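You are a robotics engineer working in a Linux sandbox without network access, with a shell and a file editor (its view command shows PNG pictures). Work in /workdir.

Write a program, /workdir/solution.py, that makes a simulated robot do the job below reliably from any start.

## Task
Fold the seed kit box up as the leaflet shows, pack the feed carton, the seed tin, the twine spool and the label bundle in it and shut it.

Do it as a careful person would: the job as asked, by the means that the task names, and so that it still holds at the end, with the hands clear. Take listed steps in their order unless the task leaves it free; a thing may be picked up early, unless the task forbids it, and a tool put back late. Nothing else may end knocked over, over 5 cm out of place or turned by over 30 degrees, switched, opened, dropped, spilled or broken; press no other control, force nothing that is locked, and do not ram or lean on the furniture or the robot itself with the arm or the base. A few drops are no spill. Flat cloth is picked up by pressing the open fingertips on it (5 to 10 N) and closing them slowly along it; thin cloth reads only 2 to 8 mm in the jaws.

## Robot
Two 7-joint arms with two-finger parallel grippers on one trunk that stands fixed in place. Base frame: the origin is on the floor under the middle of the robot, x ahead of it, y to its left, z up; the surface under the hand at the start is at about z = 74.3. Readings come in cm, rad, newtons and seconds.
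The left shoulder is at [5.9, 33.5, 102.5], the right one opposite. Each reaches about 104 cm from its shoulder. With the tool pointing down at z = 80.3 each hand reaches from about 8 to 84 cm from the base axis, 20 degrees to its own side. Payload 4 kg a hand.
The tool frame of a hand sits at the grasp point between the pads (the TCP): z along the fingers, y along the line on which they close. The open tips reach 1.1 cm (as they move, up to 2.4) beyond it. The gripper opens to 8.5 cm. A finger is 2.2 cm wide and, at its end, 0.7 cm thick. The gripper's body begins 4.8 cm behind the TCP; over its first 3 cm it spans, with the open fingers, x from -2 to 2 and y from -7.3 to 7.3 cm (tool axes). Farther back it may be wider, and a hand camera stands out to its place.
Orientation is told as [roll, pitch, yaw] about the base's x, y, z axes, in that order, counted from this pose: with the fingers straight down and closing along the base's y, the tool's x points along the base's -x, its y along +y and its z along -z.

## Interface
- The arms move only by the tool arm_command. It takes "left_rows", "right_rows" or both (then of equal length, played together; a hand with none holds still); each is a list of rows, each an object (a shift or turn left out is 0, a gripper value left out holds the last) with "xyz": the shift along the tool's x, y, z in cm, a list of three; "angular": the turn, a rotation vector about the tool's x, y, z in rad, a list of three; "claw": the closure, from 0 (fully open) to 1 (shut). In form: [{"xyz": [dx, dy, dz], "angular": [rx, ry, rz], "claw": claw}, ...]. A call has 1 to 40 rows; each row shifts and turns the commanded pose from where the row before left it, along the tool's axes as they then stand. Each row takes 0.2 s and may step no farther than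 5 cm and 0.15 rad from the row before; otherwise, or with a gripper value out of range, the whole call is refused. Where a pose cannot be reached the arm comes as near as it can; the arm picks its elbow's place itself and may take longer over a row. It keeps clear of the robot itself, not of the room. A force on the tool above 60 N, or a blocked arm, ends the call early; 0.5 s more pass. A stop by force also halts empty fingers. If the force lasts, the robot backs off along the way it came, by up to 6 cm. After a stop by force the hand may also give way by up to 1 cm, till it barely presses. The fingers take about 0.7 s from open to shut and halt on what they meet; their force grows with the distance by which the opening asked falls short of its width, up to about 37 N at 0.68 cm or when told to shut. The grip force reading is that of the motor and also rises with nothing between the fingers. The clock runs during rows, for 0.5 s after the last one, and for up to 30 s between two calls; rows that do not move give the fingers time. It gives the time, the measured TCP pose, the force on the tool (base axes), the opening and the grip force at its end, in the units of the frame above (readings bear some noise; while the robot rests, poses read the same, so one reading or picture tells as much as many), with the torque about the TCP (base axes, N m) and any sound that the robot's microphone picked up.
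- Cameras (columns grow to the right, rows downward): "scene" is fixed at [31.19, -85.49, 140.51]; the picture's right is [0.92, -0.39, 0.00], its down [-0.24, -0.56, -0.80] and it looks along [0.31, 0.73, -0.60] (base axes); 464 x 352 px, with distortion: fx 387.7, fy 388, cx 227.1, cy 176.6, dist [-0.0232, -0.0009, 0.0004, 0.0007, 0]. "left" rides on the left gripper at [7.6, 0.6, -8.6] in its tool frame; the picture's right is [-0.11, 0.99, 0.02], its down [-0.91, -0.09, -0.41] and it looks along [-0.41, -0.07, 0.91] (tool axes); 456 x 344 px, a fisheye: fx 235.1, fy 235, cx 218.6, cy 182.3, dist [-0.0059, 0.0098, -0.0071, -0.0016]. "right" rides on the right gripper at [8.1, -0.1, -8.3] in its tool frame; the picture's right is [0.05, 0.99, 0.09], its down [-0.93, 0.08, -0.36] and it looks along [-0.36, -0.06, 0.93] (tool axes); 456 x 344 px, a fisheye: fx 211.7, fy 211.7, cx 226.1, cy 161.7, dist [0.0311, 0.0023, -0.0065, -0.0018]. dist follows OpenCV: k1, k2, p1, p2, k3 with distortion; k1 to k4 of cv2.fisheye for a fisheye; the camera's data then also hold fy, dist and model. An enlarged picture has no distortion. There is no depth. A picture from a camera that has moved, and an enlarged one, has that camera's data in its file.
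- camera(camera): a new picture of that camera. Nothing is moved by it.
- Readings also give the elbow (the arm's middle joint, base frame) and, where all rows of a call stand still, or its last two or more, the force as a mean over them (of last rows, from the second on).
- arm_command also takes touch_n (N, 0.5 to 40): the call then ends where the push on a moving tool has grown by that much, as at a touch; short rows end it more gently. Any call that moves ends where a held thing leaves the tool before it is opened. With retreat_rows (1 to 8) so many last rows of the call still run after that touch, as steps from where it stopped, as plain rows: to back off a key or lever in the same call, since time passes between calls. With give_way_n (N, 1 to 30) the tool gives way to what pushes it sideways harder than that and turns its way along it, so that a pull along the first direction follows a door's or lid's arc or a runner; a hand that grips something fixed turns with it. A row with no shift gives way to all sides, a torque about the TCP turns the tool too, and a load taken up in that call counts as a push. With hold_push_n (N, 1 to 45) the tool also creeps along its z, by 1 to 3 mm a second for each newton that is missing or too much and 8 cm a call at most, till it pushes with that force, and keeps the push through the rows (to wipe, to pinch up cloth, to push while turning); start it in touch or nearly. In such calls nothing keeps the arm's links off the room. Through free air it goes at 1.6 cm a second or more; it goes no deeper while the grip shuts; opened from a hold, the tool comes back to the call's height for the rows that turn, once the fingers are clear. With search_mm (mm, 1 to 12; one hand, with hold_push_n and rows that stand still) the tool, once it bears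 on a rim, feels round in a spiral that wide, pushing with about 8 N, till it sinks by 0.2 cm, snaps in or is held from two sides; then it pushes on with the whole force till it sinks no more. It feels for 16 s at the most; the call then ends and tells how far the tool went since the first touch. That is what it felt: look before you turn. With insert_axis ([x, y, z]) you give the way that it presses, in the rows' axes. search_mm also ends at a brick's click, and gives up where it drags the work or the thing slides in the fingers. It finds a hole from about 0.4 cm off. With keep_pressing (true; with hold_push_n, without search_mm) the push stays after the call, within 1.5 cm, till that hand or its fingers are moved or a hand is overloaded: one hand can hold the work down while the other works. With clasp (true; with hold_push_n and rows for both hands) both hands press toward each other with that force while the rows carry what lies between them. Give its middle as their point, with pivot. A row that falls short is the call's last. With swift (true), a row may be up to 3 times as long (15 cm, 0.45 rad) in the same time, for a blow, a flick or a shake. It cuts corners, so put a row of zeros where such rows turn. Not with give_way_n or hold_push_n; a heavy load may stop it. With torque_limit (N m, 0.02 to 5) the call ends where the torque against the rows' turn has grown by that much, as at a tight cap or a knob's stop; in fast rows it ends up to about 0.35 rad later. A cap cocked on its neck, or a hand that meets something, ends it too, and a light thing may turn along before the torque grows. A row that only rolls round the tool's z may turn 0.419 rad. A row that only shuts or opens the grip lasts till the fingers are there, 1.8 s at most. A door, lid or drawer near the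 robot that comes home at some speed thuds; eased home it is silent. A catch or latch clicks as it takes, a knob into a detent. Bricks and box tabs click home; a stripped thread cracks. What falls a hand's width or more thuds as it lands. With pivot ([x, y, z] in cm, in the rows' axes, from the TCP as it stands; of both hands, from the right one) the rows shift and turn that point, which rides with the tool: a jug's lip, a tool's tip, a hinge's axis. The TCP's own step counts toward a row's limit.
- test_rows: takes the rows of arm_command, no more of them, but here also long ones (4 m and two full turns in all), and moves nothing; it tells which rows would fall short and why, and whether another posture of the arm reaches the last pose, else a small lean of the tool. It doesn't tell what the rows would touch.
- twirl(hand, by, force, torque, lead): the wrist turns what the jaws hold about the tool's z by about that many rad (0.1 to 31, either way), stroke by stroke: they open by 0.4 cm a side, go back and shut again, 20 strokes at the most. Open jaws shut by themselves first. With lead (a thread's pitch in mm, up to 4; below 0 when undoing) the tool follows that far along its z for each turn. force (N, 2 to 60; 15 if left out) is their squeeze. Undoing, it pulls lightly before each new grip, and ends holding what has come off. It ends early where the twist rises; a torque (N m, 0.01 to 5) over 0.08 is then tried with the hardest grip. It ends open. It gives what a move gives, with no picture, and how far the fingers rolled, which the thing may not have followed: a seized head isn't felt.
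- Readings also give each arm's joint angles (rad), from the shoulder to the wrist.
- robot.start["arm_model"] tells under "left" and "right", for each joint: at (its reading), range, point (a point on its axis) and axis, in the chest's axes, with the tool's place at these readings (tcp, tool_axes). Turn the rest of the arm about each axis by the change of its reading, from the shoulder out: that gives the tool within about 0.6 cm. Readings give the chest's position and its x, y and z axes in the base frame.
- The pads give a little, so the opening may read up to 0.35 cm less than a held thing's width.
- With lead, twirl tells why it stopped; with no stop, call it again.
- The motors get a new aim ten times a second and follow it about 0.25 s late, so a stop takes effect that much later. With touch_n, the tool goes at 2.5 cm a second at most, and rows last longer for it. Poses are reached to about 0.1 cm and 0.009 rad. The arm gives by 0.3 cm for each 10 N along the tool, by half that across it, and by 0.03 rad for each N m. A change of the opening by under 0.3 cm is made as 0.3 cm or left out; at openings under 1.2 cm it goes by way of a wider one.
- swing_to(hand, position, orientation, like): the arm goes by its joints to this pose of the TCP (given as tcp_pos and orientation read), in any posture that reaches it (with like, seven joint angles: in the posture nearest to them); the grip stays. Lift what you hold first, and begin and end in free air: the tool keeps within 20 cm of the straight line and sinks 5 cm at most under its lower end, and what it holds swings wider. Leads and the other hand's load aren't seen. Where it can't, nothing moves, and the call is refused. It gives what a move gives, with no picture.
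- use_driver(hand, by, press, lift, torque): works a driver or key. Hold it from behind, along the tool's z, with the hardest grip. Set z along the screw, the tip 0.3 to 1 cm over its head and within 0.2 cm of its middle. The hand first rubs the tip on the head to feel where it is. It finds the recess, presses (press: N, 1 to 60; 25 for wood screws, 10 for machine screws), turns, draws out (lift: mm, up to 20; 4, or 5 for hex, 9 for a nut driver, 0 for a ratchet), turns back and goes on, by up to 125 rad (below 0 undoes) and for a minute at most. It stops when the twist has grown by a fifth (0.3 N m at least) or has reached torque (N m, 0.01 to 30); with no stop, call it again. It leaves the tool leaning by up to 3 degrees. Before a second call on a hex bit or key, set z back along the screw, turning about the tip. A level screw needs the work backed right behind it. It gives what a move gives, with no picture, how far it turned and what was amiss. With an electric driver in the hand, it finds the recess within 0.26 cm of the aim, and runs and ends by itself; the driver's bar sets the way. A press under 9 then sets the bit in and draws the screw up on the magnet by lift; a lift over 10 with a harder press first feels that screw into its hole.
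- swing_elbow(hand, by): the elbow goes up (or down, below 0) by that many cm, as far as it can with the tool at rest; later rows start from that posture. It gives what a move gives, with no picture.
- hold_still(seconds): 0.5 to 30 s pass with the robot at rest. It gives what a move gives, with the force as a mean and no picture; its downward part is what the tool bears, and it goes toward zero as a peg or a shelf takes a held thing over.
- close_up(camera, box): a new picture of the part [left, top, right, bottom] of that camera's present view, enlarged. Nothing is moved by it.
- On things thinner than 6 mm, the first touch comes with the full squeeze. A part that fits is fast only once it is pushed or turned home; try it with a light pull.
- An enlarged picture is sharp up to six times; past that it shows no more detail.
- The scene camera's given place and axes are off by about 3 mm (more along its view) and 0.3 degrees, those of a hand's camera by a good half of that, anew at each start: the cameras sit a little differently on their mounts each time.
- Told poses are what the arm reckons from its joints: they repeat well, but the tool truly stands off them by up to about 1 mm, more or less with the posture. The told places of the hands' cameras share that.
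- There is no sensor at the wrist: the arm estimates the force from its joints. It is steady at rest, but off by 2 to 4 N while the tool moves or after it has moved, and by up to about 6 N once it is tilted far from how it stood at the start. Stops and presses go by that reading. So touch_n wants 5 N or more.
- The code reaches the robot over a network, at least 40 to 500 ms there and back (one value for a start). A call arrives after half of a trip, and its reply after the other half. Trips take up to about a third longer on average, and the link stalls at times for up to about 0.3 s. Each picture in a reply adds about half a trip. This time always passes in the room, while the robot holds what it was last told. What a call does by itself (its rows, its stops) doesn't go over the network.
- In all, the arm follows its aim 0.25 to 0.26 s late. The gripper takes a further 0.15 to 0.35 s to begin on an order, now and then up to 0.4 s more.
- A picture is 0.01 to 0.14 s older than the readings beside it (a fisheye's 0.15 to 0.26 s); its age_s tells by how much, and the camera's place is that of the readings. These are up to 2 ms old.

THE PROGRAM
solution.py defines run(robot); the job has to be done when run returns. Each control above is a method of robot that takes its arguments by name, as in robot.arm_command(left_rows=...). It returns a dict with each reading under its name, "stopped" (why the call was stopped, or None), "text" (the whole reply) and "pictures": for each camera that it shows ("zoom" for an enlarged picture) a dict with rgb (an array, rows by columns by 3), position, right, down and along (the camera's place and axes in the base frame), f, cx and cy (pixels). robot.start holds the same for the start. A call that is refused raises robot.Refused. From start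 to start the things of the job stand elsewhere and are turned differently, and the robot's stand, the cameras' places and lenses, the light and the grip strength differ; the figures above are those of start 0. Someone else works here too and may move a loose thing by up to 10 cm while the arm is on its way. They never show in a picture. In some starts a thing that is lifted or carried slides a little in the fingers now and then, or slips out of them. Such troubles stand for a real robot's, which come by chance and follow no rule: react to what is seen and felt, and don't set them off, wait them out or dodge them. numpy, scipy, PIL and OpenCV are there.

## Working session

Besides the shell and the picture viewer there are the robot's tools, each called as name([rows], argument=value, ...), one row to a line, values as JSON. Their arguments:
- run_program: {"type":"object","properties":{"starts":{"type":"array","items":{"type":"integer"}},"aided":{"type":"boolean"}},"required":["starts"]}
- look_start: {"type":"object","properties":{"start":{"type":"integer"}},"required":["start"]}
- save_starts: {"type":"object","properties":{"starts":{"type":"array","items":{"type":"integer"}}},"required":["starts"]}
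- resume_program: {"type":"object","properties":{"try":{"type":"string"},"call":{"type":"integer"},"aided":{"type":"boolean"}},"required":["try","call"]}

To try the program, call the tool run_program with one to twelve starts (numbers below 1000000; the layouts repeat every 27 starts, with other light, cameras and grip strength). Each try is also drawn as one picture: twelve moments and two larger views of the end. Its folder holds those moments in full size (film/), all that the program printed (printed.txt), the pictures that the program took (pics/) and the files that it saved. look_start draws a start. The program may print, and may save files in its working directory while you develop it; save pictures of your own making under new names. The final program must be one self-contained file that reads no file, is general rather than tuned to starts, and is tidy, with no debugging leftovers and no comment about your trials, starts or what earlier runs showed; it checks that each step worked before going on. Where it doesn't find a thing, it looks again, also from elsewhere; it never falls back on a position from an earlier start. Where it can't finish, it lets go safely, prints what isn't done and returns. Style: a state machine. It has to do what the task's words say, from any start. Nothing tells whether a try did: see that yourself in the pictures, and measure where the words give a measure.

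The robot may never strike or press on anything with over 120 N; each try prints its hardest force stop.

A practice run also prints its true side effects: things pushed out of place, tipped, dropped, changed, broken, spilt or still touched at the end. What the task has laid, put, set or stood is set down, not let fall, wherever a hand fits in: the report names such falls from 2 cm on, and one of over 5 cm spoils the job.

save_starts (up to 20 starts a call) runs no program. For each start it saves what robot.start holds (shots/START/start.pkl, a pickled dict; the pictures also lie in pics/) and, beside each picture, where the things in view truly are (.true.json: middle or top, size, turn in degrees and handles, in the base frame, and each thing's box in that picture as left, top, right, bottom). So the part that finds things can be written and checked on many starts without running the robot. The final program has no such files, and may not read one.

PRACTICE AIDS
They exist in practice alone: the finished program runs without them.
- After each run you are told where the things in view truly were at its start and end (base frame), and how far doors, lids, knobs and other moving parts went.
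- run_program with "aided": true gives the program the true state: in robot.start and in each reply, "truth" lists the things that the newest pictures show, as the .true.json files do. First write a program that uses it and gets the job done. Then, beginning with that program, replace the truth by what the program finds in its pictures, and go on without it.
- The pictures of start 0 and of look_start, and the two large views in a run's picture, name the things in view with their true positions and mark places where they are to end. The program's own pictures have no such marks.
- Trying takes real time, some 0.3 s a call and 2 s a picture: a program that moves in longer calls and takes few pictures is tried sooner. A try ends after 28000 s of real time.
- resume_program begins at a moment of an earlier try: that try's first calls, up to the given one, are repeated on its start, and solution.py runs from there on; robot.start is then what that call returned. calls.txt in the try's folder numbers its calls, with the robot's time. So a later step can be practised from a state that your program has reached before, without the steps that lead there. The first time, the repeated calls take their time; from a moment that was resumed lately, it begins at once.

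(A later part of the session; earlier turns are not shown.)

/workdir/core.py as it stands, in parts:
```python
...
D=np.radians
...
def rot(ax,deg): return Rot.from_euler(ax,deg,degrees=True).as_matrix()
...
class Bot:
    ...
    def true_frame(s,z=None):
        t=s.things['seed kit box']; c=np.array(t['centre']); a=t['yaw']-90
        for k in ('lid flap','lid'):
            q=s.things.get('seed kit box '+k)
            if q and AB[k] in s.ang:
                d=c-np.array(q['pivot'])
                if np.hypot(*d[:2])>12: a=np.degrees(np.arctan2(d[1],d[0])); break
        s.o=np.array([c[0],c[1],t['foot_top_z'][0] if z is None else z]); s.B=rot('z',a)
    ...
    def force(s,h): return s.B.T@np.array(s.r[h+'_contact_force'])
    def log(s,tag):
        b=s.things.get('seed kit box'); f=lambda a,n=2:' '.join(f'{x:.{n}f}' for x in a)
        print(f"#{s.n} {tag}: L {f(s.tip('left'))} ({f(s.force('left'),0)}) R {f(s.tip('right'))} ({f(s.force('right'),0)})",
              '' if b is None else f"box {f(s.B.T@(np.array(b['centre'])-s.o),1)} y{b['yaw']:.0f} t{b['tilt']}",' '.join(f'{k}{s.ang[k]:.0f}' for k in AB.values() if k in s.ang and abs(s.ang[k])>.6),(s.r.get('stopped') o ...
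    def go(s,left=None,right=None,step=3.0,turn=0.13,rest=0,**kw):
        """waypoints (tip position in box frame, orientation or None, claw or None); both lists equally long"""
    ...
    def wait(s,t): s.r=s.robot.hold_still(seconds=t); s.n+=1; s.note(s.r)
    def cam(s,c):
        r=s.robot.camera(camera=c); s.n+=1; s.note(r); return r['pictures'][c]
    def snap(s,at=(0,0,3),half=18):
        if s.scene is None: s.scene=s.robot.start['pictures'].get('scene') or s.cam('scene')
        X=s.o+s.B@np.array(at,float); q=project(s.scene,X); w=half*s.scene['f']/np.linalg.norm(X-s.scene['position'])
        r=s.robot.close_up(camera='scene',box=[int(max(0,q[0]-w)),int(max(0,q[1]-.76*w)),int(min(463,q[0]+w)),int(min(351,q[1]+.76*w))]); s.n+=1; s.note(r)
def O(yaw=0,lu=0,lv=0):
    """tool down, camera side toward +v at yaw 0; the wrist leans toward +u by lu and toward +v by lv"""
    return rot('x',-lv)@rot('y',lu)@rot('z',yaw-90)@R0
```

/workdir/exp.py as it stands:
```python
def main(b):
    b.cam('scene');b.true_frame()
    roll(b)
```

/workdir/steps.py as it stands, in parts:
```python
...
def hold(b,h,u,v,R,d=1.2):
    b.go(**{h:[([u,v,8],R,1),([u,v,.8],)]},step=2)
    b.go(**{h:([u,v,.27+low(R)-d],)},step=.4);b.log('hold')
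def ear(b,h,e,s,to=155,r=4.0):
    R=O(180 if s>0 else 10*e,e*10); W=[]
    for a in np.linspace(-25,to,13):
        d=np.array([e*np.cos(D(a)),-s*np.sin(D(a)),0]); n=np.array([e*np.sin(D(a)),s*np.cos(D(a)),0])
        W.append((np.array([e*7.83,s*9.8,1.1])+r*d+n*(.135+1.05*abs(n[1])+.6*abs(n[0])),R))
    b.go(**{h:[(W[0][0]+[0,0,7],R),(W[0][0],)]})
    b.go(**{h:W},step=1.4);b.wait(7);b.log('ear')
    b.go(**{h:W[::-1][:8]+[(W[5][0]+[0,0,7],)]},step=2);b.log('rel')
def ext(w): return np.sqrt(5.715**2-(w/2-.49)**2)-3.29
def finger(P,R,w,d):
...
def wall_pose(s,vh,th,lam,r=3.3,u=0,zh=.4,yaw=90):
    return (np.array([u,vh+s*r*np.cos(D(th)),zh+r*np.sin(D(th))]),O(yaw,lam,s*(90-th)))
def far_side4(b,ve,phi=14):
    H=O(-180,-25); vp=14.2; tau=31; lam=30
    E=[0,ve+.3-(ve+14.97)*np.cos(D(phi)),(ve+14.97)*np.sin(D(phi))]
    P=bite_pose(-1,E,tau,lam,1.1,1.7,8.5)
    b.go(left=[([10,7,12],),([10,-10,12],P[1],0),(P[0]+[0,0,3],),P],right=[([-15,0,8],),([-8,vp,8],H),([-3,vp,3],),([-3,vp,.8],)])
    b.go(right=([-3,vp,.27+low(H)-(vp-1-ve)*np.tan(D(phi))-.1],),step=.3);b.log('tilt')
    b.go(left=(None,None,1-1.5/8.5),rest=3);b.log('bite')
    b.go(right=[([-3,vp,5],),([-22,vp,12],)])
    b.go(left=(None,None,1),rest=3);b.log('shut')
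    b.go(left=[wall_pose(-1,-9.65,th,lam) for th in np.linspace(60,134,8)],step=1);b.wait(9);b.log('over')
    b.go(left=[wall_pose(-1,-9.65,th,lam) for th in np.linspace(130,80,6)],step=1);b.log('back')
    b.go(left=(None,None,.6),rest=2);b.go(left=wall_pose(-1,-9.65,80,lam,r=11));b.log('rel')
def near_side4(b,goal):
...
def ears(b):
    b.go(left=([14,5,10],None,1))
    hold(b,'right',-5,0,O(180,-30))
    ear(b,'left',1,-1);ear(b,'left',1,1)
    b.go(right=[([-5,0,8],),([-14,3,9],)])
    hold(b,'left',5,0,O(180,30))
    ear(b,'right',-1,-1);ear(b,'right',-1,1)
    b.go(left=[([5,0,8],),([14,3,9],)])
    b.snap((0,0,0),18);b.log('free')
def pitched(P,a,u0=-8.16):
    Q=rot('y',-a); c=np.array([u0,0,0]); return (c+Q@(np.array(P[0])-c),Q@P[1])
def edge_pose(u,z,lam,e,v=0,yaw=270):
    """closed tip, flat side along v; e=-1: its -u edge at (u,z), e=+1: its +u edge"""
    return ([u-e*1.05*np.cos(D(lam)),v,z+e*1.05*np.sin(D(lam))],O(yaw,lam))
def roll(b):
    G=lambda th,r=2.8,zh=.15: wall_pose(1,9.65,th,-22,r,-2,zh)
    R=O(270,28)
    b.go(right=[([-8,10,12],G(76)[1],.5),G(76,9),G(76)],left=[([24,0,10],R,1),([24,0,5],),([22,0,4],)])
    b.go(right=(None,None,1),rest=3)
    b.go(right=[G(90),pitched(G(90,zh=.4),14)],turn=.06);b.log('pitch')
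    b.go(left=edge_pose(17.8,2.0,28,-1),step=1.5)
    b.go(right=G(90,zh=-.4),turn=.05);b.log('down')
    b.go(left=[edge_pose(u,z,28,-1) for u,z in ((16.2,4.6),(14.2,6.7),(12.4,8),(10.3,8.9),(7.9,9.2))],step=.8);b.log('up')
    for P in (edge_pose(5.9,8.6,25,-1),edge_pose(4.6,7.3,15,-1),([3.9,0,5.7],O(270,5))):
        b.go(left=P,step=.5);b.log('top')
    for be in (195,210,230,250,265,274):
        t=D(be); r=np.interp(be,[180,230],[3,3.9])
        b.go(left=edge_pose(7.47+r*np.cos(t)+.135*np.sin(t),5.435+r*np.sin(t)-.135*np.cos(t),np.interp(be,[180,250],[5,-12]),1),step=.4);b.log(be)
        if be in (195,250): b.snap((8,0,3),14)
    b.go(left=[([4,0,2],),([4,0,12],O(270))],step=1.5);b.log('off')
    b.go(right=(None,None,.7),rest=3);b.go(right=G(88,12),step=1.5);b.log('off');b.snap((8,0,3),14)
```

resume_program(try="024_start17", call=53, aided=true)

```text
start 17: the program ran to its end; ended at 227 s after 19 calls; force stops 1, the hardest at 62 N; side effects: kit box inner is still touched; kit box right side is still touched; picture: runs/026_start17/film.png
truly, at the start (base frame, cm): seed kit box middle [60.4, 3.7, 74.1], turned 163.0 degrees; feed carton middle [70.6, 27.3, 75.0], turned 174.0 degrees; seed kit box inside top [60.4, 3.5, 74.3], turned 163.0 degrees; seed tin middle [48.3, 33.0, 75.0], turned 90.0 degrees; twine spool middle [72.2, -20.5, 74.9], turned 4.0 degrees; label bundle middle [47.0, -36.2, 74.8], turned 128.0 degrees; seed kit box lid flap middle [51.3, -25.9, 74.1], turned to 0.0 degrees (shut 90.0, open 0.0); seed kit box lid middle [54.2, -16.5, 74.1], turned to 0.0 degrees (shut 90.0, open 0.0); seed kit box right lid wing middle [43.4, -13.5, 74.1], turned to 0.0 degrees (shut 90.0, open 0.0); seed kit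 box right front ear middle [51.8, 17.6, 74.1], turned to -0.0 degrees (shut 90.0, open 0.0); seed kit box left lid wing middle [64.9, -20.1, 74.1], turned to 0.0 degrees (shut 90.0, open 0.0); seed kit box back wall middle [57.2, -6.7, 74.1], turned to -0.0 degrees (shut 90.0, open 0.0); seed kit box right side middle [48.6, 7.3, 74.1], turned to 0.0 degrees (shut 90.0, open 0.0); seed kit box inner wall middle [65.3, 19.7, 74.1], turned to -0.0 degrees (shut 90.0, open 0.0); seed kit box wall top middle [64.5, 16.9, 74.1], turned to -0.0 degrees (shut 90.0, open 0.0); seed kit box front wall middle [63.6, 14.0, 74.1], turned to -0.0 degrees (shut 90.0, open 0.0)
truly, at the end (base frame, cm): seed kit box middle [52.1, 2.8, 74.1], turned 179.0 degrees; feed carton middle [70.6, 27.3, 75.0], turned 174.0 degrees; seed kit box inside top [52.1, 2.6, 74.3], turned 179.0 degrees; seed tin middle [48.3, 33.0, 75.0], turned 90.0 degrees; twine spool middle [72.2, -20.5, 74.9], turned 4.0 degrees; label bundle middle [47.0, -36.2, 74.8], turned 128.0 degrees; seed kit box inner wall middle [52.2, 7.6, 79.0], turned to 23.6 degrees (shut 90.0, open 0.0); seed kit box right side middle [42.5, 2.9, 76.8], turned to 90.1 degrees (shut 90.0, open 0.0); seed kit box wall top middle [52.2, 10.5, 79.5], turned to 77.7 degrees (shut 90.0, open 0.0); seed kit box right back ear middle [45.3, -4.8, 76.8], turned to 91.5 degrees (shut 90.0, open 0.0); seed kit box front wall middle [52.2, 10.9, 76.8], turned to 90.7 degrees (shut 90.0, open 0.0); seed kit box right front ear middle [45.5, 10.4, 76.8], turned to 97.0 degrees (shut 90.0, open 0.0); seed kit box left front ear middle [59.1, 9.4, 76.7], turned to 110.9 degrees (shut 90.0, open 0.0); seed kit box left side middle [61.7,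 2.6, 76.8], turned to 91.0 degrees (shut 90.0, open 0.0); seed kit box back wall middle [51.9, -8.1, 74.1], turned to -0.0 degrees (shut 90.0, open 0.0); seed kit box left back ear middle [58.6, -5.2, 76.7], turned to 89.6 degrees (shut 90.0, open 0.0)
truly, parts that move: seed kit box lid flap turns from 90 (shut) to 0 (open) degrees: 0 at the start, 0 to 0 on the way, 0 at the end; seed kit box lid turns from 90 (shut) to 0 (open) degrees: 0 at the start, 0 to 0 on the way, 0 at the end; seed kit box right lid wing turns from 90 (shut) to 0 (open) degrees: 0 at the start, 0 to 0 on the way, 0 at the end; seed kit box right front ear turns from 90 (shut) to 0 (open) degrees: -0 at the start, -0 to 112.5 on the way, 97 at the end; seed kit box left lid wing turns from 90 (shut) to 0 (open) degrees: 0 at the start, 0 to 0 on the way, 0 at the end; seed kit box back wall turns from 90 (shut) to 0 (open) degrees: -0 at the start, -0 to 10.5 on the way, -0 at the end; seed kit box right side turns from 90 (shut) to 0 (open) degrees: 0 at the start, 0 to 90.8 on the way, 90.1 at the end; seed kit box inner wall turns from 90 (shut) to 0 (open) degrees: -0 at the start, -0 to 26.4 on the way, 23.6 at the end
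#4 pitch: L 21.96 0.05 3.96 (-0 -1 0) R -3.01 9.70 4.66 (-1 1 -1) box -0.4 -0.0 2.3 y-180 t13 Rs90 Lfe91 Rfe92 Lbe90 Rbe92 B10 
#6 down: L 18.79 0.00 1.46 (2 -2 -0) R -2.14 9.69 3.00 (-6 1 12) box -0.3 -0.0 0.1 y180 t0 Rs90 Lfe91 Rfe92 Lbe90 Rbe92 F11 T6 I5 
#7 up: L 8.86 0.03 8.70 (2 1 -1) R -2.07 9.61 2.98 (-4 2 9) box -0.3 -0.1 0.1 y179 t0 Ls73 Rs90 Lfe91 Rfe92 Lbe90 Rbe92 F86 T6 I6 
#8 top: L 7.09 -0.08 8.21 (5 -0 3) R -2.08 9.58 2.96 (-6 2 10) box -0.4 -0.1 0.1 y179 t0 Ls73 Rs90 Lfe95 Rfe107 Lbe90 Rbe92 F91 T17 I12 
#9 top: L 5.74 -0.08 7.26 (6 0 3) R -2.08 9.57 2.95 (-5 -0 8) box -0.4 -0.2 0.1 y179 t0 Ls74 Rs90 Lfe105 Rfe109 Lbe90 Rbe92 F91 T44 I13 
#10 top: L 3.97 -0.07 6.03 (3 -0 6) R -2.08 9.56 2.93 (-5 1 7) box -0.4 -0.2 0.1 y179 t0 Ls84 Rs90 Lfe115 Rfe111 Lbe90 Rbe92 F91 T71 I12 
#11 195: L 3.44 -0.15 5.42 (5 1 12) R -2.09 9.54 2.92 (-6 3 6) box -0.4 -0.2 0.1 y179 t0 Ls90 Rs90 Lfe117 Rfe112 Lbe90 Rbe92 F91 T82 I12 
#14 210: L 3.40 -0.16 5.20 (8 4 28) R -2.08 9.53 2.90 (-2 1 7) box -0.4 -0.2 0.1 y179 t0 Ls91 Rs90 Lfe117 Rfe112 Lbe90 Rbe92 F91 T83 I12 
#15 230: L 3.44 -0.17 5.01 (1 8 46) R -2.09 9.48 2.91 (-2 -2 7) box -0.4 -0.2 0.1 y179 t0 Ls92 Rs91 Lfe117 Rfe112 Lbe90 Rbe92 F91 T82 I16 
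#16 250: L 3.49 -0.17 4.88 (-11 10 56) R -2.08 9.48 2.89 (-2 -2 5) box -0.4 -0.2 0.1 y179 t0 Ls92 Rs91 Lfe116 Rfe111 Lbe90 Rbe92 F91 T76 I25 
#18 ABORT: L 3.56 -0.23 4.94 (1 -1 5) R -2.04 9.40 2.87 (-1 2 2) box -0.3 -0.3 0.1 y179 t0 Ls91 Rs90 Lfe111 Rfe98 Lbe90 Rbe92 F91 T77 I24 stopped in row 3 (left hand): the force on the tool passed its limit at 62 N (the readings are from after the
```

```bash
cd /workdir
python3 - <<'EOF'
s=open('steps.py').read()
i=s.index('def roll')
s=s[:i]+'''def dirv(a): return np.array([np.cos(D(a)),0,np.sin(D(a))])
def chain(F,T,I,r): return np.array([8.16,0,.135])+5.3*dirv(F)+.69*dirv(F+T)+r*dirv(F+T+I)
G=lambda th,r=2.8,zh=.15: wall_pose(1,9.65,th,-22,r,-2,zh)
def precrease(b):
    V=np.array([0,-1.5,0]); Pn=lambda F,T,I,r=2.0:(chain(F,T,I,r)+V,O(180,90-F-T-I))
    P=pitched(Pn(5,10,10),15)
    b.go(right=[([-8,10,12],G(76)[1],.5),G(76,9),G(76)],left=[(P[0]+[7,0,7],P[1],.3),(P[0]+6*dirv(20),)])
    b.go(right=(None,None,1),rest=3)
    b.go(right=[G(78),pitched(G(78,zh=.4),16)],turn=.06);b.log('pitch')
    b.go(left=P,step=1.5);b.go(left=(None,None,1),rest=3);b.log('bite')
    b.go(right=G(78,zh=-.1),left=Pn(33,4,3),turn=.05);b.log('down')
    b.go(left=[Pn(F,4,3) for F in (45,55,65,75,86)],step=.8);b.log('up')
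    b.go(left=[Pn(F,4,3) for F in (75,65,55,45)]+[Pn(42,9,I) for I in range(10,90,15)],step=.8);b.wait(6);b.log('creased');b.snap((8,0,3),14)
    b.go(left=[Pn(45,3,I) for I in (75,60,50)]);b.go(left=(None,None,.6),rest=3);b.go(left=Pn(45,3,50,9));b.log('rel')
def roll(b):
    W=[]
    for F,T,I,r in ((40,0,45,3.2),(50,0,50,3.2),(62,2,55,3.6),(74,4,60,4.4)):
        S=F+T+I; W.append((chain(F,T,I,r)+dirv(S-90)*(.135+1.05*abs(np.sin(D(S-140)))),O(270,40),1))
    b.go(left=[(W[0][0]+[2,0,6],W[0][1],1),(W[0][0]+[1,0,0],)],right=G(90,zh=-.3))
    b.go(left=W,step=.8);b.log('up')
    for F,T,I in ((84,7,68),(88,12,78),(88,30,80),(88,50,82),(88,68,85),(89,82,88),(90,90,94)):
        S=F+T+I; p=chain(F,T,I,3.7)+.135*dirv(S-90)
        b.go(left=edge_pose(p[0],p[2],np.interp(S,[150,255],[40,-12]),1),step=.4,turn=.06);b.log(S)
        if np.linalg.norm(b.force('left'))>25: raise Abort
    b.go(left=[([4,0,2],),([4,0,12],O(270))],step=1.5);b.log('off')
    b.go(right=(None,None,.7),rest=3);b.go(right=G(88,12),step=1.5);b.log('off');b.snap((8,0,3),14)
'''
open('steps.py','w').write(s)
EOF
sed -i 's/roll(b)/precrease(b);roll(b)/' exp.py
cat core.py steps.py exp.py > solution.py
```

```text
(no output)
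```

resume_program(try="024_start17", call=53, aided=true)

```text
start 17: the program ran to its end; ended at 248 s after 20 calls; force stops 0; side effects: kit box inner is still touched; kit box right side is still touched; picture: runs/027_start17/film.png
truly, at the start (base frame, cm): seed kit box middle [60.4, 3.7, 74.1], turned 163.0 degrees; feed carton middle [70.6, 27.3, 75.0], turned 174.0 degrees; seed kit box inside top [60.4, 3.5, 74.3], turned 163.0 degrees; seed tin middle [48.3, 33.0, 75.0], turned 90.0 degrees; twine spool middle [72.2, -20.5, 74.9], turned 4.0 degrees; label bundle middle [47.0, -36.2, 74.8], turned 128.0 degrees; seed kit box lid flap middle [51.3, -25.9, 74.1], turned to 0.0 degrees (shut 90.0, open 0.0); seed kit box lid middle [54.2, -16.5, 74.1], turned to 0.0 degrees (shut 90.0, open 0.0); seed kit box right lid wing middle [43.4, -13.5, 74.1], turned to 0.0 degrees (shut 90.0, open 0.0); seed kit box right front ear middle [51.8, 17.6, 74.1], turned to -0.0 degrees (shut 90.0, open 0.0); seed kit box left lid wing middle [64.9, -20.1, 74.1], turned to 0.0 degrees (shut 90.0, open 0.0); seed kit box back wall middle [57.2, -6.7, 74.1], turned to -0.0 degrees (shut 90.0, open 0.0); seed kit box right side middle [48.6, 7.3, 74.1], turned to 0.0 degrees (shut 90.0, open 0.0); seed kit box inner wall middle [65.3, 19.7, 74.1], turned to -0.0 degrees (shut 90.0, open 0.0); seed kit box wall top middle [64.5, 16.9, 74.1], turned to -0.0 degrees (shut 90.0, open 0.0); seed kit box front wall middle [63.6, 14.0, 74.1], turned to -0.0 degrees (shut 90.0, open 0.0)
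truly, at the end (base frame, cm): seed kit box middle [51.8, 2.9, 74.1], turned 180.0 degrees; feed carton middle [70.6, 27.3, 75.0], turned 174.0 degrees; seed kit box inside top [51.8, 2.7, 74.3], turned 180.0 degrees; seed tin middle [48.3, 33.0, 75.0], turned 90.0 degrees; twine spool middle [72.2, -20.5, 74.9], turned 4.0 degrees; label bundle middle [47.0, -36.2, 74.8], turned 128.0 degrees; seed kit box inner wall middle [51.8, 8.2, 80.3], turned to 76.3 degrees (shut 90.0, open 0.0); seed kit box right side middle [42.2, 2.9, 76.8], turned to 89.6 degrees (shut 90.0, open 0.0); seed kit box wall top middle [51.8, 10.9, 79.8], turned to 8.1 degrees (shut 90.0, open 0.0); seed kit box right back ear middle [45.1, -4.8, 76.8], turned to 91.4 degrees (shut 90.0, open 0.0); seed kit box front wall middle [51.8, 11.0, 76.8], turned to 91.5 degrees (shut 90.0, open 0.0); seed kit box right front ear middle [44.8, 9.4, 76.8], turned to 117.1 degrees (shut 90.0, open 0.0); seed kit box left front ear middle [59.3, 10.1, 77.4], turned to 102.6 degrees (shut 90.0, open 0.0); seed kit box left side middle [62.1, 2.9, 76.7], turned to 75.9 degrees (shut 90.0, open 0.0); seed kit box back wall middle [51.8, -7.9, 74.1], turned to 0.0 degrees (shut 90.0, open 0.0); seed kit box left back ear middle [59.3, -5.0, 77.4], turned to 89.5 degrees (shut 90.0, open 0.0)
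truly, parts that move: seed kit box lid flap turns from 90 (shut) to 0 (open) degrees: 0 at the start, 0 to 0 on the way, 0 at the end; seed kit box lid turns from 90 (shut) to 0 (open) degrees: 0 at the start, 0 to 0 on the way, 0 at the end; seed kit box right lid wing turns from 90 (shut) to 0 (open) degrees: 0 at the start, 0 to 0.3 on the way, 0.3 at the end; seed kit box right front ear turns from 90 (shut) to 0 (open) degrees: -0 at the start, -0 to 117.1 on the way, 117.1 at the end; seed kit box left lid wing turns from 90 (shut) to 0 (open) degrees: 0 at the start, 0 to 0 on the way, 0 at the end; seed kit box back wall turns from 90 (shut) to 0 (open) degrees: -0 at the start, -0 to 12.4 on the way, 0 at the end; seed kit box right side turns from 90 (shut) to 0 (open) degrees: 0 at the start, 0 to 90.1 on the way, 89.6 at the end; seed kit box inner wall turns from 90 (shut) to 0 (open) degrees: -0 at the start, -0 to 84.5 on the way, 76.3 at the end
#4 pitch: L 20.26 -1.46 9.81 (1 1 1) R -3.11 10.20 4.79 (-0 1 1) box -0.5 -0.1 2.6 y-180 t15 Rs78 Lfe91 Rfe92 Lbe90 Rbe92 B12 
#6 bite: L 14.54 -1.43 7.82 (-2 2 2) R -3.09 10.17 4.70 (2 -0 -2) box -0.5 -0.1 2.5 y180 t15 Rs78 Lfe91 Rfe92 Lbe90 Rbe91 F3 T10 I11 B12 
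#7 down: L 14.61 -1.51 4.69 (-0 0 1) R -1.96 10.15 2.94 (-4 -0 5) box -0.1 -0.1 0.2 y180 t1 Ls73 Rs78 Lfe91 Rfe92 Lbe90 Rbe91 F31 T5 I4 
#8 up: L 8.35 -1.44 8.21 (4 -0 0) R -2.00 10.23 2.94 (-1 -0 6) box -0.2 -0.1 0.2 y180 t0 Ls73 Rs78 Lfe91 Rfe92 Lbe90 Rbe91 F85 T4 I4 
#10 creased: L 10.94 -1.45 5.73 (-1 -1 0) R -1.88 10.23 2.87 (1 -0 6) box 0.0 0.0 0.1 y180 t0 Ls73 Rs78 Lfe91 Rfe92 Lbe90 Rbe91 F43 T9 I84 
#15 rel: L 11.10 -1.41 13.32 (1 -0 1) R -1.97 10.27 2.83 (1 2 8) box -0.1 -0.0 0.1 y180 t0 Ls73 Rs78 Lfe91 Rfe92 Lbe90 Rbe91 F43 T1 I48 
#17 up: L 6.57 0.06 8.96 (1 0 1) R -2.05 9.67 2.82 (-1 4 9) box -0.2 -0.0 0.1 y180 t0 Ls73 Rs90 Lfe91 Rfe92 Lbe90 Rbe91 F75 T4 I58 
#18 159: L 4.34 0.06 8.19 (2 1 3) R -2.05 9.66 2.81 (-2 4 9) box -0.2 -0.0 0.1 y180 t0 Ls73 Rs90 Lfe91 Rfe92 Lbe90 Rbe91 F86 T5 I66 
#19 178: L 3.49 0.02 7.31 (2 2 11) R -2.01 9.67 2.81 (-0 1 9) box -0.2 -0.0 0.1 y180 t0 Ls74 Rs90 Lfe100 Rfe95 Lbe90 Rbe91 F91 T6 I72 
#20 198: L 3.24 -0.00 6.74 (4 6 25) R -2.01 9.68 2.80 (-0 2 9) box -0.2 -0.0 0.1 y180 t0 Ls76 Rs90 Lfe102 Rfe117 Lbe90 Rbe91 F92 T8 I76
```

```bash
cd /workdir
python3 - <<'EOF'
s=open('steps.py').read()
i=s.index('def ear(');j=s.index('def ext(')
s=s[:i]+'''def ear_pose(e,s,side,a,yaw0,up=0):
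    Q=rot('x',-s*(90-side)); Z=rot('z',-e*s*a)
    return (np.array([e*7.83,s*9.65,.2])+Q@Z@np.array([e*3.7,0,2.7+up]),Q@Z@O(yaw0))
def ear(b,h,e,s,to=140,side=84):
    yaw0=(90 if e*s<0 else 270) if e>0 else (-270 if e*s<0 else -90)
    P=lambda a,up=0,side=side: ear_pose(e,s,side,a,yaw0,up)
    b.go(**{h:[P(0,7)+(.5,),P(0)]})
    b.go(**{h:(None,None,1)},rest=3);w=b.r[h+'_grip_width']
    b.go(**{h:[P(a) for a in np.linspace(0,to,12)]});b.wait(7);b.log(f'ear {w}')
    b.go(**{h:[P(a) for a in np.linspace(to,85,6)]});b.go(**{h:(None,None,.7)},rest=2)
    b.go(**{h:P(85,7)})
'''+s[j:]
s=s.replace("np.linspace(60,134,8)],step=1);b.wait(9)","np.linspace(60,147,8)],step=1);b.wait(11)")
s=s.replace("hold(b,'right',-5,0,O(180,-30))","hold(b,'right',-6,0,O(180,-35),.5)").replace("hold(b,'left',5,0,O(180,30))","hold(b,'left',6,0,O(180,35),.5)")
open('steps.py','w').write(s)
EOF
cat > exp.py <<'EOF'
def main(b):
    b.cam('scene');b.true_frame()
    far_side4(b,b.o[0]-40.4)
    b.true_frame()
    near_side4(b,(51.5,3,90))
    b.true_frame()
    ears(b)
    b.true_frame()
    precrease(b);roll(b)
EOF
cat core.py steps.py exp.py > solution.py
```

```text
(no output)
```

resume_program(try="024_start17", call=6, aided=true)

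```text
start 17: the program ran to its end; ended at 285 s after 87 calls; force stops 0; side effects: none; picture: runs/028_start17/film.png
truly, at the start (base frame, cm): seed kit box middle [60.4, 3.7, 74.1], turned 163.0 degrees; feed carton middle [70.6, 27.3, 75.0], turned 174.0 degrees; seed kit box inside top [60.4, 3.5, 74.3], turned 163.0 degrees; seed tin middle [48.3, 33.0, 75.0], turned 90.0 degrees; twine spool middle [72.2, -20.5, 74.9], turned 4.0 degrees; label bundle middle [47.0, -36.2, 74.8], turned 128.0 degrees; seed kit box lid flap middle [51.3, -25.9, 74.1], turned to 0.0 degrees (shut 90.0, open 0.0); seed kit box lid middle [54.2, -16.5, 74.1], turned to 0.0 degrees (shut 90.0, open 0.0); seed kit box right lid wing middle [43.4, -13.5, 74.1], turned to 0.0 degrees (shut 90.0, open 0.0); seed kit box right front ear middle [51.8, 17.6, 74.1], turned to -0.0 degrees (shut 90.0, open 0.0); seed kit box left lid wing middle [64.9, -20.1, 74.1], turned to 0.0 degrees (shut 90.0, open 0.0); seed kit box back wall middle [57.2, -6.7, 74.1], turned to -0.0 degrees (shut 90.0, open 0.0); seed kit box right side middle [48.6, 7.3, 74.1], turned to 0.0 degrees (shut 90.0, open 0.0); seed kit box inner wall middle [65.3, 19.7, 74.1], turned to -0.0 degrees (shut 90.0, open 0.0); seed kit box wall top middle [64.5, 16.9, 74.1], turned to -0.0 degrees (shut 90.0, open 0.0); seed kit box front wall middle [63.6, 14.0, 74.1], turned to -0.0 degrees (shut 90.0, open 0.0)
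truly, at the end (base frame, cm): seed kit box middle [51.7, 2.6, 74.1], turned 180.0 degrees; feed carton middle [70.6, 27.3, 75.0], turned 174.0 degrees; seed kit box inside top [51.7, 2.4, 74.3], turned 180.0 degrees; seed tin middle [48.3, 33.0, 75.0], turned 90.0 degrees; twine spool middle [72.2, -20.5, 74.9], turned 4.0 degrees; label bundle middle [47.0, -36.2, 74.8], turned 128.0 degrees; seed kit box inner wall middle [51.8, 12.5, 80.7], turned to 65.5 degrees (shut 90.0, open 0.0); seed kit box right side middle [41.6, 2.6, 76.7], turned to 79.5 degrees (shut 90.0, open 0.0); seed kit box wall top middle [51.8, 14.2, 78.5], turned to 18.8 degrees (shut 90.0, open 0.0); seed kit box right back ear middle [44.4, -5.6, 77.2], turned to 82.6 degrees (shut 90.0, open 0.0); seed kit box front wall middle [51.8, 12.5, 76.2], turned to 50.7 degrees (shut 90.0, open 0.0); seed kit box right front ear middle [44.5, 10.8, 77.2], turned to 82.8 degrees (shut 90.0, open 0.0); seed kit box left front ear middle [58.7, 10.7, 77.0], turned to 84.1 degrees (shut 90.0, open 0.0); seed kit box left side middle [61.6, 2.6, 76.8], turned to 86.2 degrees (shut 90.0, open 0.0); seed kit box left back ear middle [58.6, -5.6, 76.9], turned to 82.4 degrees (shut 90.0, open 0.0); seed kit box back wall middle [51.7, -8.2, 74.1], turned to 0.0 degrees (shut 90.0, open 0.0)
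truly, parts that move: seed kit box lid flap turns from 90 (shut) to 0 (open) degrees: 0 at the start, 0 to 0 on the way, 0 at the end; seed kit box lid turns from 90 (shut) to 0 (open) degrees: 0 at the start, 0 to 0 on the way, -0 at the end; seed kit box right lid wing turns from 90 (shut) to 0 (open) degrees: 0 at the start, -0.1 to 0.4 on the way, 0.4 at the end; seed kit box right front ear turns from 90 (shut) to 0 (open) degrees: -0 at the start, -0 to 140.1 on the way, 82.8 at the end; seed kit box left lid wing turns from 90 (shut) to 0 (open) degrees: 0 at the start, 0 to 0.1 on the way, 0.1 at the end; seed kit box back wall turns from 90 (shut) to 0 (open) degrees: -0 at the start, -0.1 to 12.3 on the way, 0 at the end; seed kit box right side turns from 90 (shut) to 0 (open) degrees: 0 at the start, -4.5 to 133.7 on the way, 79.5 at the end; seed kit box inner wall turns from 90 (shut) to 0 (open) degrees: -0 at the start, -0 to 115.2 on the way, 65.5 at the end
4.95 -7.50 3.07 (-0 1 -1) box -0.2 -0.1 0.1 y180 t0 Ls84 Rs79 Lfe82 Rfe83 Lbe140 
#55 ear 0.29: L 5.95 -0.18 0.43 (2 -1 8) R -5.10 7.62 3.16 (-4 -1 2) box -0.1 -0.1 0.1 y179 t0 Ls84 Rs85 Lfe82 Rfe83 Lbe83 Rbe140 
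#61 free: L 13.91 3.03 9.10 (0 0 -1) R -8.11 7.02 10.22 (-1 -1 -1) box -0.1 -0.1 0.1 y180 t0 Rs80 Lfe82 Rfe83 Lbe83 Rbe83 
#64 pitch: L 20.22 -1.57 9.87 (-0 1 0) R -3.07 10.18 4.72 (1 0 0) box -0.4 -0.1 2.6 y180 t15 Rs78 Lfe82 Rfe83 Lbe82 Rbe83 B12 
#66 bite: L 14.46 -1.42 7.84 (-2 3 2) R -3.05 10.19 4.68 (1 -0 -4) box -0.4 -0.1 2.5 y180 t15 Rs78 Lfe82 Rfe83 Lbe82 Rbe83 F4 T10 I11 B12 
#67 down: L 14.55 -1.54 4.75 (0 2 1) R -1.91 10.12 2.95 (-3 1 5) box 0.0 -0.2 0.3 y179 t1 Ls84 Rs78 Lfe82 Rfe83 Lbe82 Rbe83 F32 T5 I3 
#68 up: L 8.27 -1.53 8.21 (2 -0 -2) R -1.94 10.05 2.97 (-1 -0 6) box 0.0 -0.3 0.3 y179 t1 Ls83 Rs78 Lfe89 Rfe89 Lbe82 Rbe83 F87 T3 I3 
#70 creased: L 10.94 -1.51 5.83 (2 -3 2) R -1.86 10.24 2.86 (-1 1 6) box 0.1 0.0 0.1 y180 t0 Ls83 Rs78 Lfe82 Rfe83 Lbe82 Rbe83 F45 T9 I82 
#74 rel: L 11.02 -1.48 13.32 (1 -1 -0) R -1.94 10.28 2.83 (1 2 5) box 0.1 0.1 0.1 y-180 t0 Ls83 Rs78 Lfe82 Rfe83 Lbe82 Rbe83 F45 T1 I46 
#76 up: L 6.43 -0.04 8.95 (2 1 1) R -1.98 9.69 2.82 (-1 3 8) box 0.0 0.0 0.1 y180 t0 Ls82 Rs90 Lfe87 Rfe89 Lbe82 Rbe83 F78 T4 I55 
#77 159: L 4.27 0.05 8.19 (1 1 1) R -1.98 9.69 2.81 (-1 1 8) box 0.0 0.0 0.1 y180 t0 Ls82 Rs90 Lfe90 Rfe90 Lbe82 Rbe83 F89 T5 I62 
#78 178: L 3.50 -0.01 6.88 (2 -0 2) R -1.96 9.66 2.78 (-2 0 7) box 0.0 0.0 0.1 y180 t0 Ls82 Rs90 Lfe91 Rfe90 Lbe82 Rbe83 F90 T9 I77 
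#79 198: L 3.34 -0.01 5.46 (2 0 5) R -1.95 9.66 2.77 (-1 1 8) box 0.0 0.0 0.1 y180 t0 Ls82 Rs90 Lfe91 Rfe90 Lbe82 Rbe83 F90 T11 I95 
#80 220: L 3.49 -0.03 4.26 (-0 1 9) R -1.95 9.67 2.76 (1 1 6) box 0.0 0.0 0.1 y180 t0 Ls82 Rs90 Lfe91 Rfe90 Lbe82 Rbe83 F90 T12 I108 
#81 241: L 3.89 -0.06 3.51 (-4 2 18) R -1.95 9.67 2.74 (0 2 8) box 0.0 0.0 0.1 y180 t0 Ls83 Rs90 Lfe90 Rfe90 Lbe82 Rbe83 F90 T19 I112 
#82 259: L 4.57 -0.07 2.75 (-8 0 16) R -1.86 9.58 2.74 (3 -0 6) box 0.2 -0.1 0.1 y-180 t0 Ls85 Rs90 Lfe89 Rfe90 Lbe82 Rbe83 F89 T30 I114 
#83 274: L 5.43 -0.01 2.15 (-10 -1 10) R -1.67 9.56 2.74 (4 -1 5) box 0.4 -0.1 0.1 y-179 t0 Ls86 Rs90 Lfe89 Rfe90 Lbe82 Rbe83 F89 T41 I115 
#84 off: L 3.88 -0.01 11.99 (2 -0 -0) R -1.98 9.57 2.73 (3 0 8) box -0.1 -0.1 0.1 y180 t0 Ls86 Rs90 Lfe84 Rfe88 Lbe82 Rbe83 F51 T19 I66 
#86 off: L 3.90 -0.03 11.92 (1 -0 0) R -1.96 10.06 12.15 (-1 1 -1) box -0.2 -0.0 0.1 y180 t0 Ls86 Rs80 Lfe84 Rfe83 Lbe82 Rbe83 F51 T19 I66
```

```bash
cd /workdir && head -18 runs/028_start17/printed.txt | cut -c1-170; grep -n "" runs/028_start17/calls.txt | sed -n '66,70p;78,84p' | cut -c1-120
```

```text
#3 tilt: L 0.01 -12.20 4.60 (2 -1 1) R -3.06 14.28 -0.94 (-1 -1 1) box 0.1 0.4 2.1 y176 t14 Rs-2 
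#4 bite: L 0.05 -12.20 4.67 (2 -3 3) R -3.03 14.29 -0.89 (-1 1 1) box 0.1 0.5 1.7 y176 t12 Ls12 Rs-4 
#6 shut: L 0.01 -12.14 4.64 (1 1 1) R -22.02 14.28 12.08 (0 1 -1) box 0.0 -0.6 0.8 y176 t5 Ls53 
#8 over: L 0.09 -6.88 2.21 (0 2 1) R -22.02 14.28 12.08 (-1 0 -2) box 0.1 -0.2 0.1 y176 t0 Ls144 Rs-1 Lfe-18 Lbe-18 
#9 back: L 0.11 -10.29 3.70 (1 1 3) R -22.02 14.27 12.09 (-1 -0 -2) box 0.1 0.0 0.1 y176 t0 Ls80 Lfe-6 Lbe-7 
#11 rel: L -0.01 -11.58 11.28 (1 0 0) R -22.02 14.27 12.08 (-1 -0 -2) box 0.1 0.0 0.1 y176 t0 Ls80 Lfe-6 Lbe-7 
#14 hold: L 0.10 12.17 -0.61 (-0 -1 -2) R -3.13 -1.02 0.33 (-3 4 12) box 0.0 0.0 0.1 y176 t0 Ls80 Rs-1 Lfe-6 Lbe-7 
#15 bite: L 0.08 12.24 -0.71 (-1 -1 -3) R -3.12 -1.04 0.33 (-3 4 12) box 0.0 0.0 0.1 y176 t0 Ls80 Rs-1 Lfe-6 Lbe-7 
#16 up: L 0.16 11.38 2.06 (2 2 -6) R -3.05 -1.21 0.35 (-3 1 10) box 0.0 -0.2 0.1 y176 t0 Ls80 Rs29 Lfe-6 Lbe-7 
#17 shut: L 0.16 11.36 2.36 (1 2 -0) R -3.07 -1.38 0.34 (-2 0 8) box 0.0 -0.4 0.1 y176 t0 Ls80 Rs47 Lfe-6 Lbe-7 
0.29 33.0 0.0 28.7
#20 over: L 0.10 7.83 2.38 (2 1 4) R -20.11 0.02 11.97 (-1 1 -1) box -0.0 0.3 0.1 y176 t0 Ls80 Rs134 
#21 back: L 0.12 10.08 3.20 (1 -0 6) R -20.11 0.02 11.97 (-1 1 -1) box -0.1 -0.1 0.1 y176 t0 Rs80 
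#24 rel: L 0.08 11.58 11.30 (1 -0 0) R -19.86 4.72 11.95 (-1 0 -1) box -0.1 -0.1 0.1 y180 t0 Rs79 Lbe-7 
#27 hold: L 14.02 5.02 10.07 (1 -0 1) R -6.12 0.10 0.41 (-2 1 8) box 0.0 0.0 0.1 y180 t0 Ls80 Rs79 Lbe-7 
#31 ear 0.31: L 4.96 -7.55 3.23 (-1 0 2) R -6.04 0.03 0.41 (-0 -0 8) box 0.0 -0.1 0.1 y180 t0 Ls84 Rs79 Lfe140 Lbe-7 
#38 ear 0.29: L 4.97 7.53 3.15 (2 -0 -1) R -6.04 0.04 0.41 (-1 -0 8) box 0.0 -0.1 0.1 y180 t0 Ls84 Rs84 Rfe140 Lbe-7 
#44 hold: L 5.94 -0.09 0.43 (2 2 9) R -14.07 3.04 9.00 (-1 1 -0) box 0.0 0.0 0.1 y-180 t0 Ls84 Rs79 Lfe83 Rfe83 
66:66 216.9 s camera
67:67 217.3 s close_up
68:68 221.8 s arm_command
69:69 224.0 s arm_command
70:70 225.9 s arm_command
78:78 253.4 s arm_command
79:79 256.1 s arm_command
80:80 257.4 s arm_command
81:81 261.8 s arm_command
82:82 265.1 s arm_command
83:83 267.1 s arm_command
84:84 268.6 s arm_command
```

```bash
cd /workdir
python3 - <<'EOF'
s=open('steps.py').read()
s=s.replace("for I in range(10,90,15)]","for I in range(10,51,10)]").replace("for I in (75,60,50)]","for I in (40,30)]").replace("Pn(45,3,50,9)","Pn(45,3,30,9)").replace(";b.snap((8,0,3),14)\n    b.go(left=[Pn(45","\n    b.go(left=[Pn(45")
s=s.replace("((40,0,45,3.2),(50,0,50,3.2),(62,2,55,3.6),(74,4,60,4.4))","((38,0,28,3.2),(50,0,30,3.2),(62,2,33,3.4),(74,4,36,3.6),(84,7,40,4.2))")
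s=s.replace("((84,7,68),(88,12,78),(88,30,80),(88,50,82),(88,68,85),(89,82,88),(90,90,94))","((89,14,46),(89,30,48),(89,48,48),(89,65,50),(89,76,58),(89,82,70),(89,86,82),(90,90,94))")
s=s.replace(";b.log('pitch')","").replace(";b.log('bite')","").replace(";b.log('down')","")
open('steps.py','w').write(s)
EOF
cat > exp.py <<'EOF'
def main(b):
    b.cam('scene');b.true_frame()
    precrease(b);roll(b)
EOF
cat core.py steps.py exp.py > solution.py
```

```text
(no output)
```

resume_program(try="028_start17", call=67, aided=true)

```text
start 17: the program ran to its end; ended at 283 s after 28 calls; force stops 0; side effects: none; picture: runs/029_start17/film.png
truly, at the start (base frame, cm): seed kit box middle [60.4, 3.7, 74.1], turned 163.0 degrees; feed carton middle [70.6, 27.3, 75.0], turned 174.0 degrees; seed kit box inside top [60.4, 3.5, 74.3], turned 163.0 degrees; seed tin middle [48.3, 33.0, 75.0], turned 90.0 degrees; twine spool middle [72.2, -20.5, 74.9], turned 4.0 degrees; label bundle middle [47.0, -36.2, 74.8], turned 128.0 degrees; seed kit box lid flap middle [51.3, -25.9, 74.1], turned to 0.0 degrees (shut 90.0, open 0.0); seed kit box lid middle [54.2, -16.5, 74.1], turned to 0.0 degrees (shut 90.0, open 0.0); seed kit box right lid wing middle [43.4, -13.5, 74.1], turned to 0.0 degrees (shut 90.0, open 0.0); seed kit box right front ear middle [51.8, 17.6, 74.1], turned to -0.0 degrees (shut 90.0, open 0.0); seed kit box left lid wing middle [64.9, -20.1, 74.1], turned to 0.0 degrees (shut 90.0, open 0.0); seed kit box back wall middle [57.2, -6.7, 74.1], turned to -0.0 degrees (shut 90.0, open 0.0); seed kit box right side middle [48.6, 7.3, 74.1], turned to 0.0 degrees (shut 90.0, open 0.0); seed kit box inner wall middle [65.3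, 19.7, 74.1], turned to -0.0 degrees (shut 90.0, open 0.0); seed kit box wall top middle [64.5, 16.9, 74.1], turned to -0.0 degrees (shut 90.0, open 0.0); seed kit box front wall middle [63.6, 14.0, 74.1], turned to -0.0 degrees (shut 90.0, open 0.0)
truly, at the end (base frame, cm): seed kit box middle [51.8, 2.6, 74.1], turned -180.0 degrees; feed carton middle [70.6, 27.3, 75.0], turned 174.0 degrees; seed kit box inside top [51.8, 2.4, 74.3], turned -180.0 degrees; seed tin middle [48.3, 33.0, 75.0], turned 90.0 degrees; twine spool middle [72.2, -20.5, 74.9], turned 4.0 degrees; label bundle middle [47.0, -36.2, 74.8], turned 128.0 degrees; seed kit box inner wall middle [51.8, 12.4, 80.6], turned to 65.3 degrees (shut 90.0, open 0.0); seed kit box right side middle [41.7, 2.6, 76.7], turned to 79.5 degrees (shut 90.0, open 0.0); seed kit box wall top middle [51.8, 14.2, 78.6], turned to 21.1 degrees (shut 90.0, open 0.0); seed kit box right back ear middle [44.6, -5.6, 77.2], turned to 82.6 degrees (shut 90.0, open 0.0); seed kit box front wall middle [51.8, 12.4, 76.2], turned to 50.8 degrees (shut 90.0, open 0.0); seed kit box right front ear middle [44.6, 10.8, 77.2], turned to 82.8 degrees (shut 90.0, open 0.0); seed kit box left front ear middle [58.7, 10.7, 77.0], turned to 84.2 degrees (shut 90.0, open 0.0); seed kit box left side middle [61.7, 2.6, 76.8], turned to 86.1 degrees (shut 90.0, open 0.0); seed kit box left back ear middle [58.8, -5.6, 77.0], turned to 82.4 degrees (shut 90.0, open 0.0); seed kit box back wall middle [51.8, -8.2, 74.1], turned to -0.0 degrees (shut 90.0, open 0.0)
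truly, parts that move: seed kit box lid flap turns from 90 (shut) to 0 (open) degrees: 0 at the start, 0 to 0 on the way, 0 at the end; seed kit box lid turns from 90 (shut) to 0 (open) degrees: 0 at the start, 0 to 0 on the way, -0 at the end; seed kit box right lid wing turns from 90 (shut) to 0 (open) degrees: 0 at the start, -0.1 to 0.4 on the way, 0.4 at the end; seed kit box right front ear turns from 90 (shut) to 0 (open) degrees: -0 at the start, -0 to 140.1 on the way, 82.8 at the end; seed kit box left lid wing turns from 90 (shut) to 0 (open) degrees: 0 at the start, 0 to 0.1 on the way, 0.1 at the end; seed kit box back wall turns from 90 (shut) to 0 (open) degrees: -0 at the start, -0.1 to 12.1 on the way, -0 at the end; seed kit box right side turns from 90 (shut) to 0 (open) degrees: 0 at the start, -4.5 to 133.7 on the way, 79.5 at the end; seed kit box inner wall turns from 90 (shut) to 0 (open) degrees: -0 at the start, -0 to 115.7 on the way, 65.3 at the end
#8 up: L 8.50 -1.53 8.15 (2 -1 -1) R -1.97 10.04 2.94 (-2 0 8) box 0.0 -0.3 0.3 y180 t1 Ls83 Rs78 Lfe89 Rfe88 Lbe82 Rbe83 F85 T4 I4 
#10 creased: L 12.12 -1.52 6.29 (-1 1 0) R -1.86 10.10 2.87 (2 1 7) box 0.1 -0.2 0.1 y180 t0 Ls83 Rs78 Lfe82 Rfe83 Lbe82 Rbe83 F44 T11 I46 
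#13 rel: L 14.30 -1.52 13.14 (-1 -1 -0) R -1.97 10.16 2.80 (-2 1 3) box 0.0 -0.1 0.1 y180 t0 Rs78 Lfe82 Rfe83 Lbe82 Rbe83 F40 T1 I24 
#15 up: L 6.24 0.02 9.43 (2 -0 1) R -2.09 9.52 2.84 (-1 2 6) box -0.2 -0.2 0.1 y179 t0 Ls82 Rs90 Lfe90 Rfe90 Lbe82 Rbe83 F90 T5 I30 
#16 149: L 4.41 -0.02 8.81 (4 0 1) R -2.11 9.49 2.81 (-3 2 8) box -0.3 -0.2 0.1 y179 t0 Ls82 Rs90 Lfe91 Rfe90 Lbe82 Rbe83 F90 T11 I41 
#17 167: L 3.62 -0.04 7.70 (5 2 5) R -2.11 9.48 2.79 (-1 2 8) box -0.3 -0.2 0.1 y179 t0 Ls82 Rs90 Lfe92 Rfe92 Lbe82 Rbe83 F91 T17 I56 
#18 185: L 3.17 -0.07 6.28 (3 -1 3) R -2.11 9.48 2.77 (-1 2 6) box -0.3 -0.2 0.1 y179 t0 Ls82 Rs90 Lfe92 Rfe92 Lbe82 Rbe83 F91 T18 I77 
#19 204: L 3.08 -0.03 4.83 (2 0 4) R -2.11 9.48 2.76 (-0 2 7) box -0.3 -0.2 0.1 y179 t0 Ls82 Rs90 Lfe92 Rfe90 Lbe82 Rbe83 F90 T16 I98 
#20 223: L 3.38 -0.05 4.06 (-2 2 16) R -2.11 9.49 2.75 (-1 1 6) box -0.3 -0.2 0.1 y179 t0 Ls82 Rs90 Lfe90 Rfe90 Lbe82 Rbe83 F90 T18 I107 
#21 241: L 3.82 -0.07 3.31 (-7 1 19) R -2.10 9.46 2.75 (-0 1 7) box -0.3 -0.2 0.1 y179 t0 Ls84 Rs90 Lfe89 Rfe90 Lbe82 Rbe83 F89 T24 I111 
#22 257: L 4.62 -0.01 2.57 (-8 -1 15) R -1.91 9.38 2.75 (3 -0 5) box 0.1 -0.3 0.1 y-180 t0 Ls85 Rs89 Lfe89 Rfe90 Lbe82 Rbe83 F89 T34 I113 
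#23 274: L 5.64 0.07 1.94 (-9 0 8) R -1.75 9.38 2.72 (4 -1 5) box 0.4 -0.3 0.1 y-179 t0 Ls86 Rs89 Lfe89 Rfe90 Lbe82 Rbe83 F90 T46 I116 
#24 off: L 4.12 0.01 11.96 (0 -2 1) R -2.06 9.50 2.68 (1 0 5) box -0.1 -0.2 0.1 y-180 t0 Ls86 Rs90 Lfe84 Rfe87 Lbe82 Rbe83 F51 T21 I65 
#26 off: L 4.11 -0.00 11.95 (0 -1 1) R -1.94 10.00 12.13 (-0 -0 -2) box -0.2 -0.1 0.1 y-180 t0 Ls86 Rs80 Lfe84 Rfe83 Lbe82 Rbe83 F51 T21 I65
```

```bash
cd /workdir
python3 - <<'EOF'
s=open('steps.py').read()
i=s.index('def precrease')
s=s[:i]+'''def roll(b):
    R=O(270,28)
    b.go(right=[([-8,10,12],G(80)[1],.5),G(80,9),G(80)],left=[([24,0,10],R,1),([24,0,5],),([22,0,4],)])
    b.go(right=(None,None,1),rest=3)
    b.go(right=[G(90),pitched(G(90,zh=.4),14)],turn=.06)
    b.go(left=edge_pose(17.8,2.0,28,-1),step=1.5)
    b.go(right=G(90,zh=-.4),turn=.05);b.log('down')
    b.go(left=[edge_pose(u,z,28,-1) for u,z in ((16.2,4.6),(14.2,6.7),(12.4,8),(10.3,8.9))],step=.8);b.log('up')
    for F,T,I,r in ((86,6,6,3.4),(91,16,12,4.0),(91,30,12,4.5)):
        S=F+T+I; b.go(left=(chain(F,T,I,r)+dirv(S-90)*(.135+1.05*abs(np.sin(D(S-140)))),O(270,40)),step=.6);b.log(S)
    for F,T,I in ((91,48,12),(86,55,12),(86,70,12),(86,80,16),(88,82,30),(89,84,45),(90,84,60),(90,86,75),(90,90,94)):
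        S=F+T+I; p=chain(F,T,I,3.7)+.135*dirv(S-90)
        b.go(left=edge_pose(p[0],p[2],np.interp(S,[150,255],[40,-12]),1),step=.4,turn=.06);b.log(S)
        if np.linalg.norm(b.force('left'))>35: raise Abort
    b.go(left=[([4,0,2],),([4,0,12],O(270))],step=1.5);b.log('off')
    b.go(right=(None,None,.7),rest=3);b.go(right=G(88,12),step=1.5);b.log('off');b.snap((8,0,3),14)
'''
open('steps.py','w').write(s)
EOF
sed -i 's/precrease(b);//' exp.py
cat core.py steps.py exp.py > solution.py
```

```text
(no output)
```

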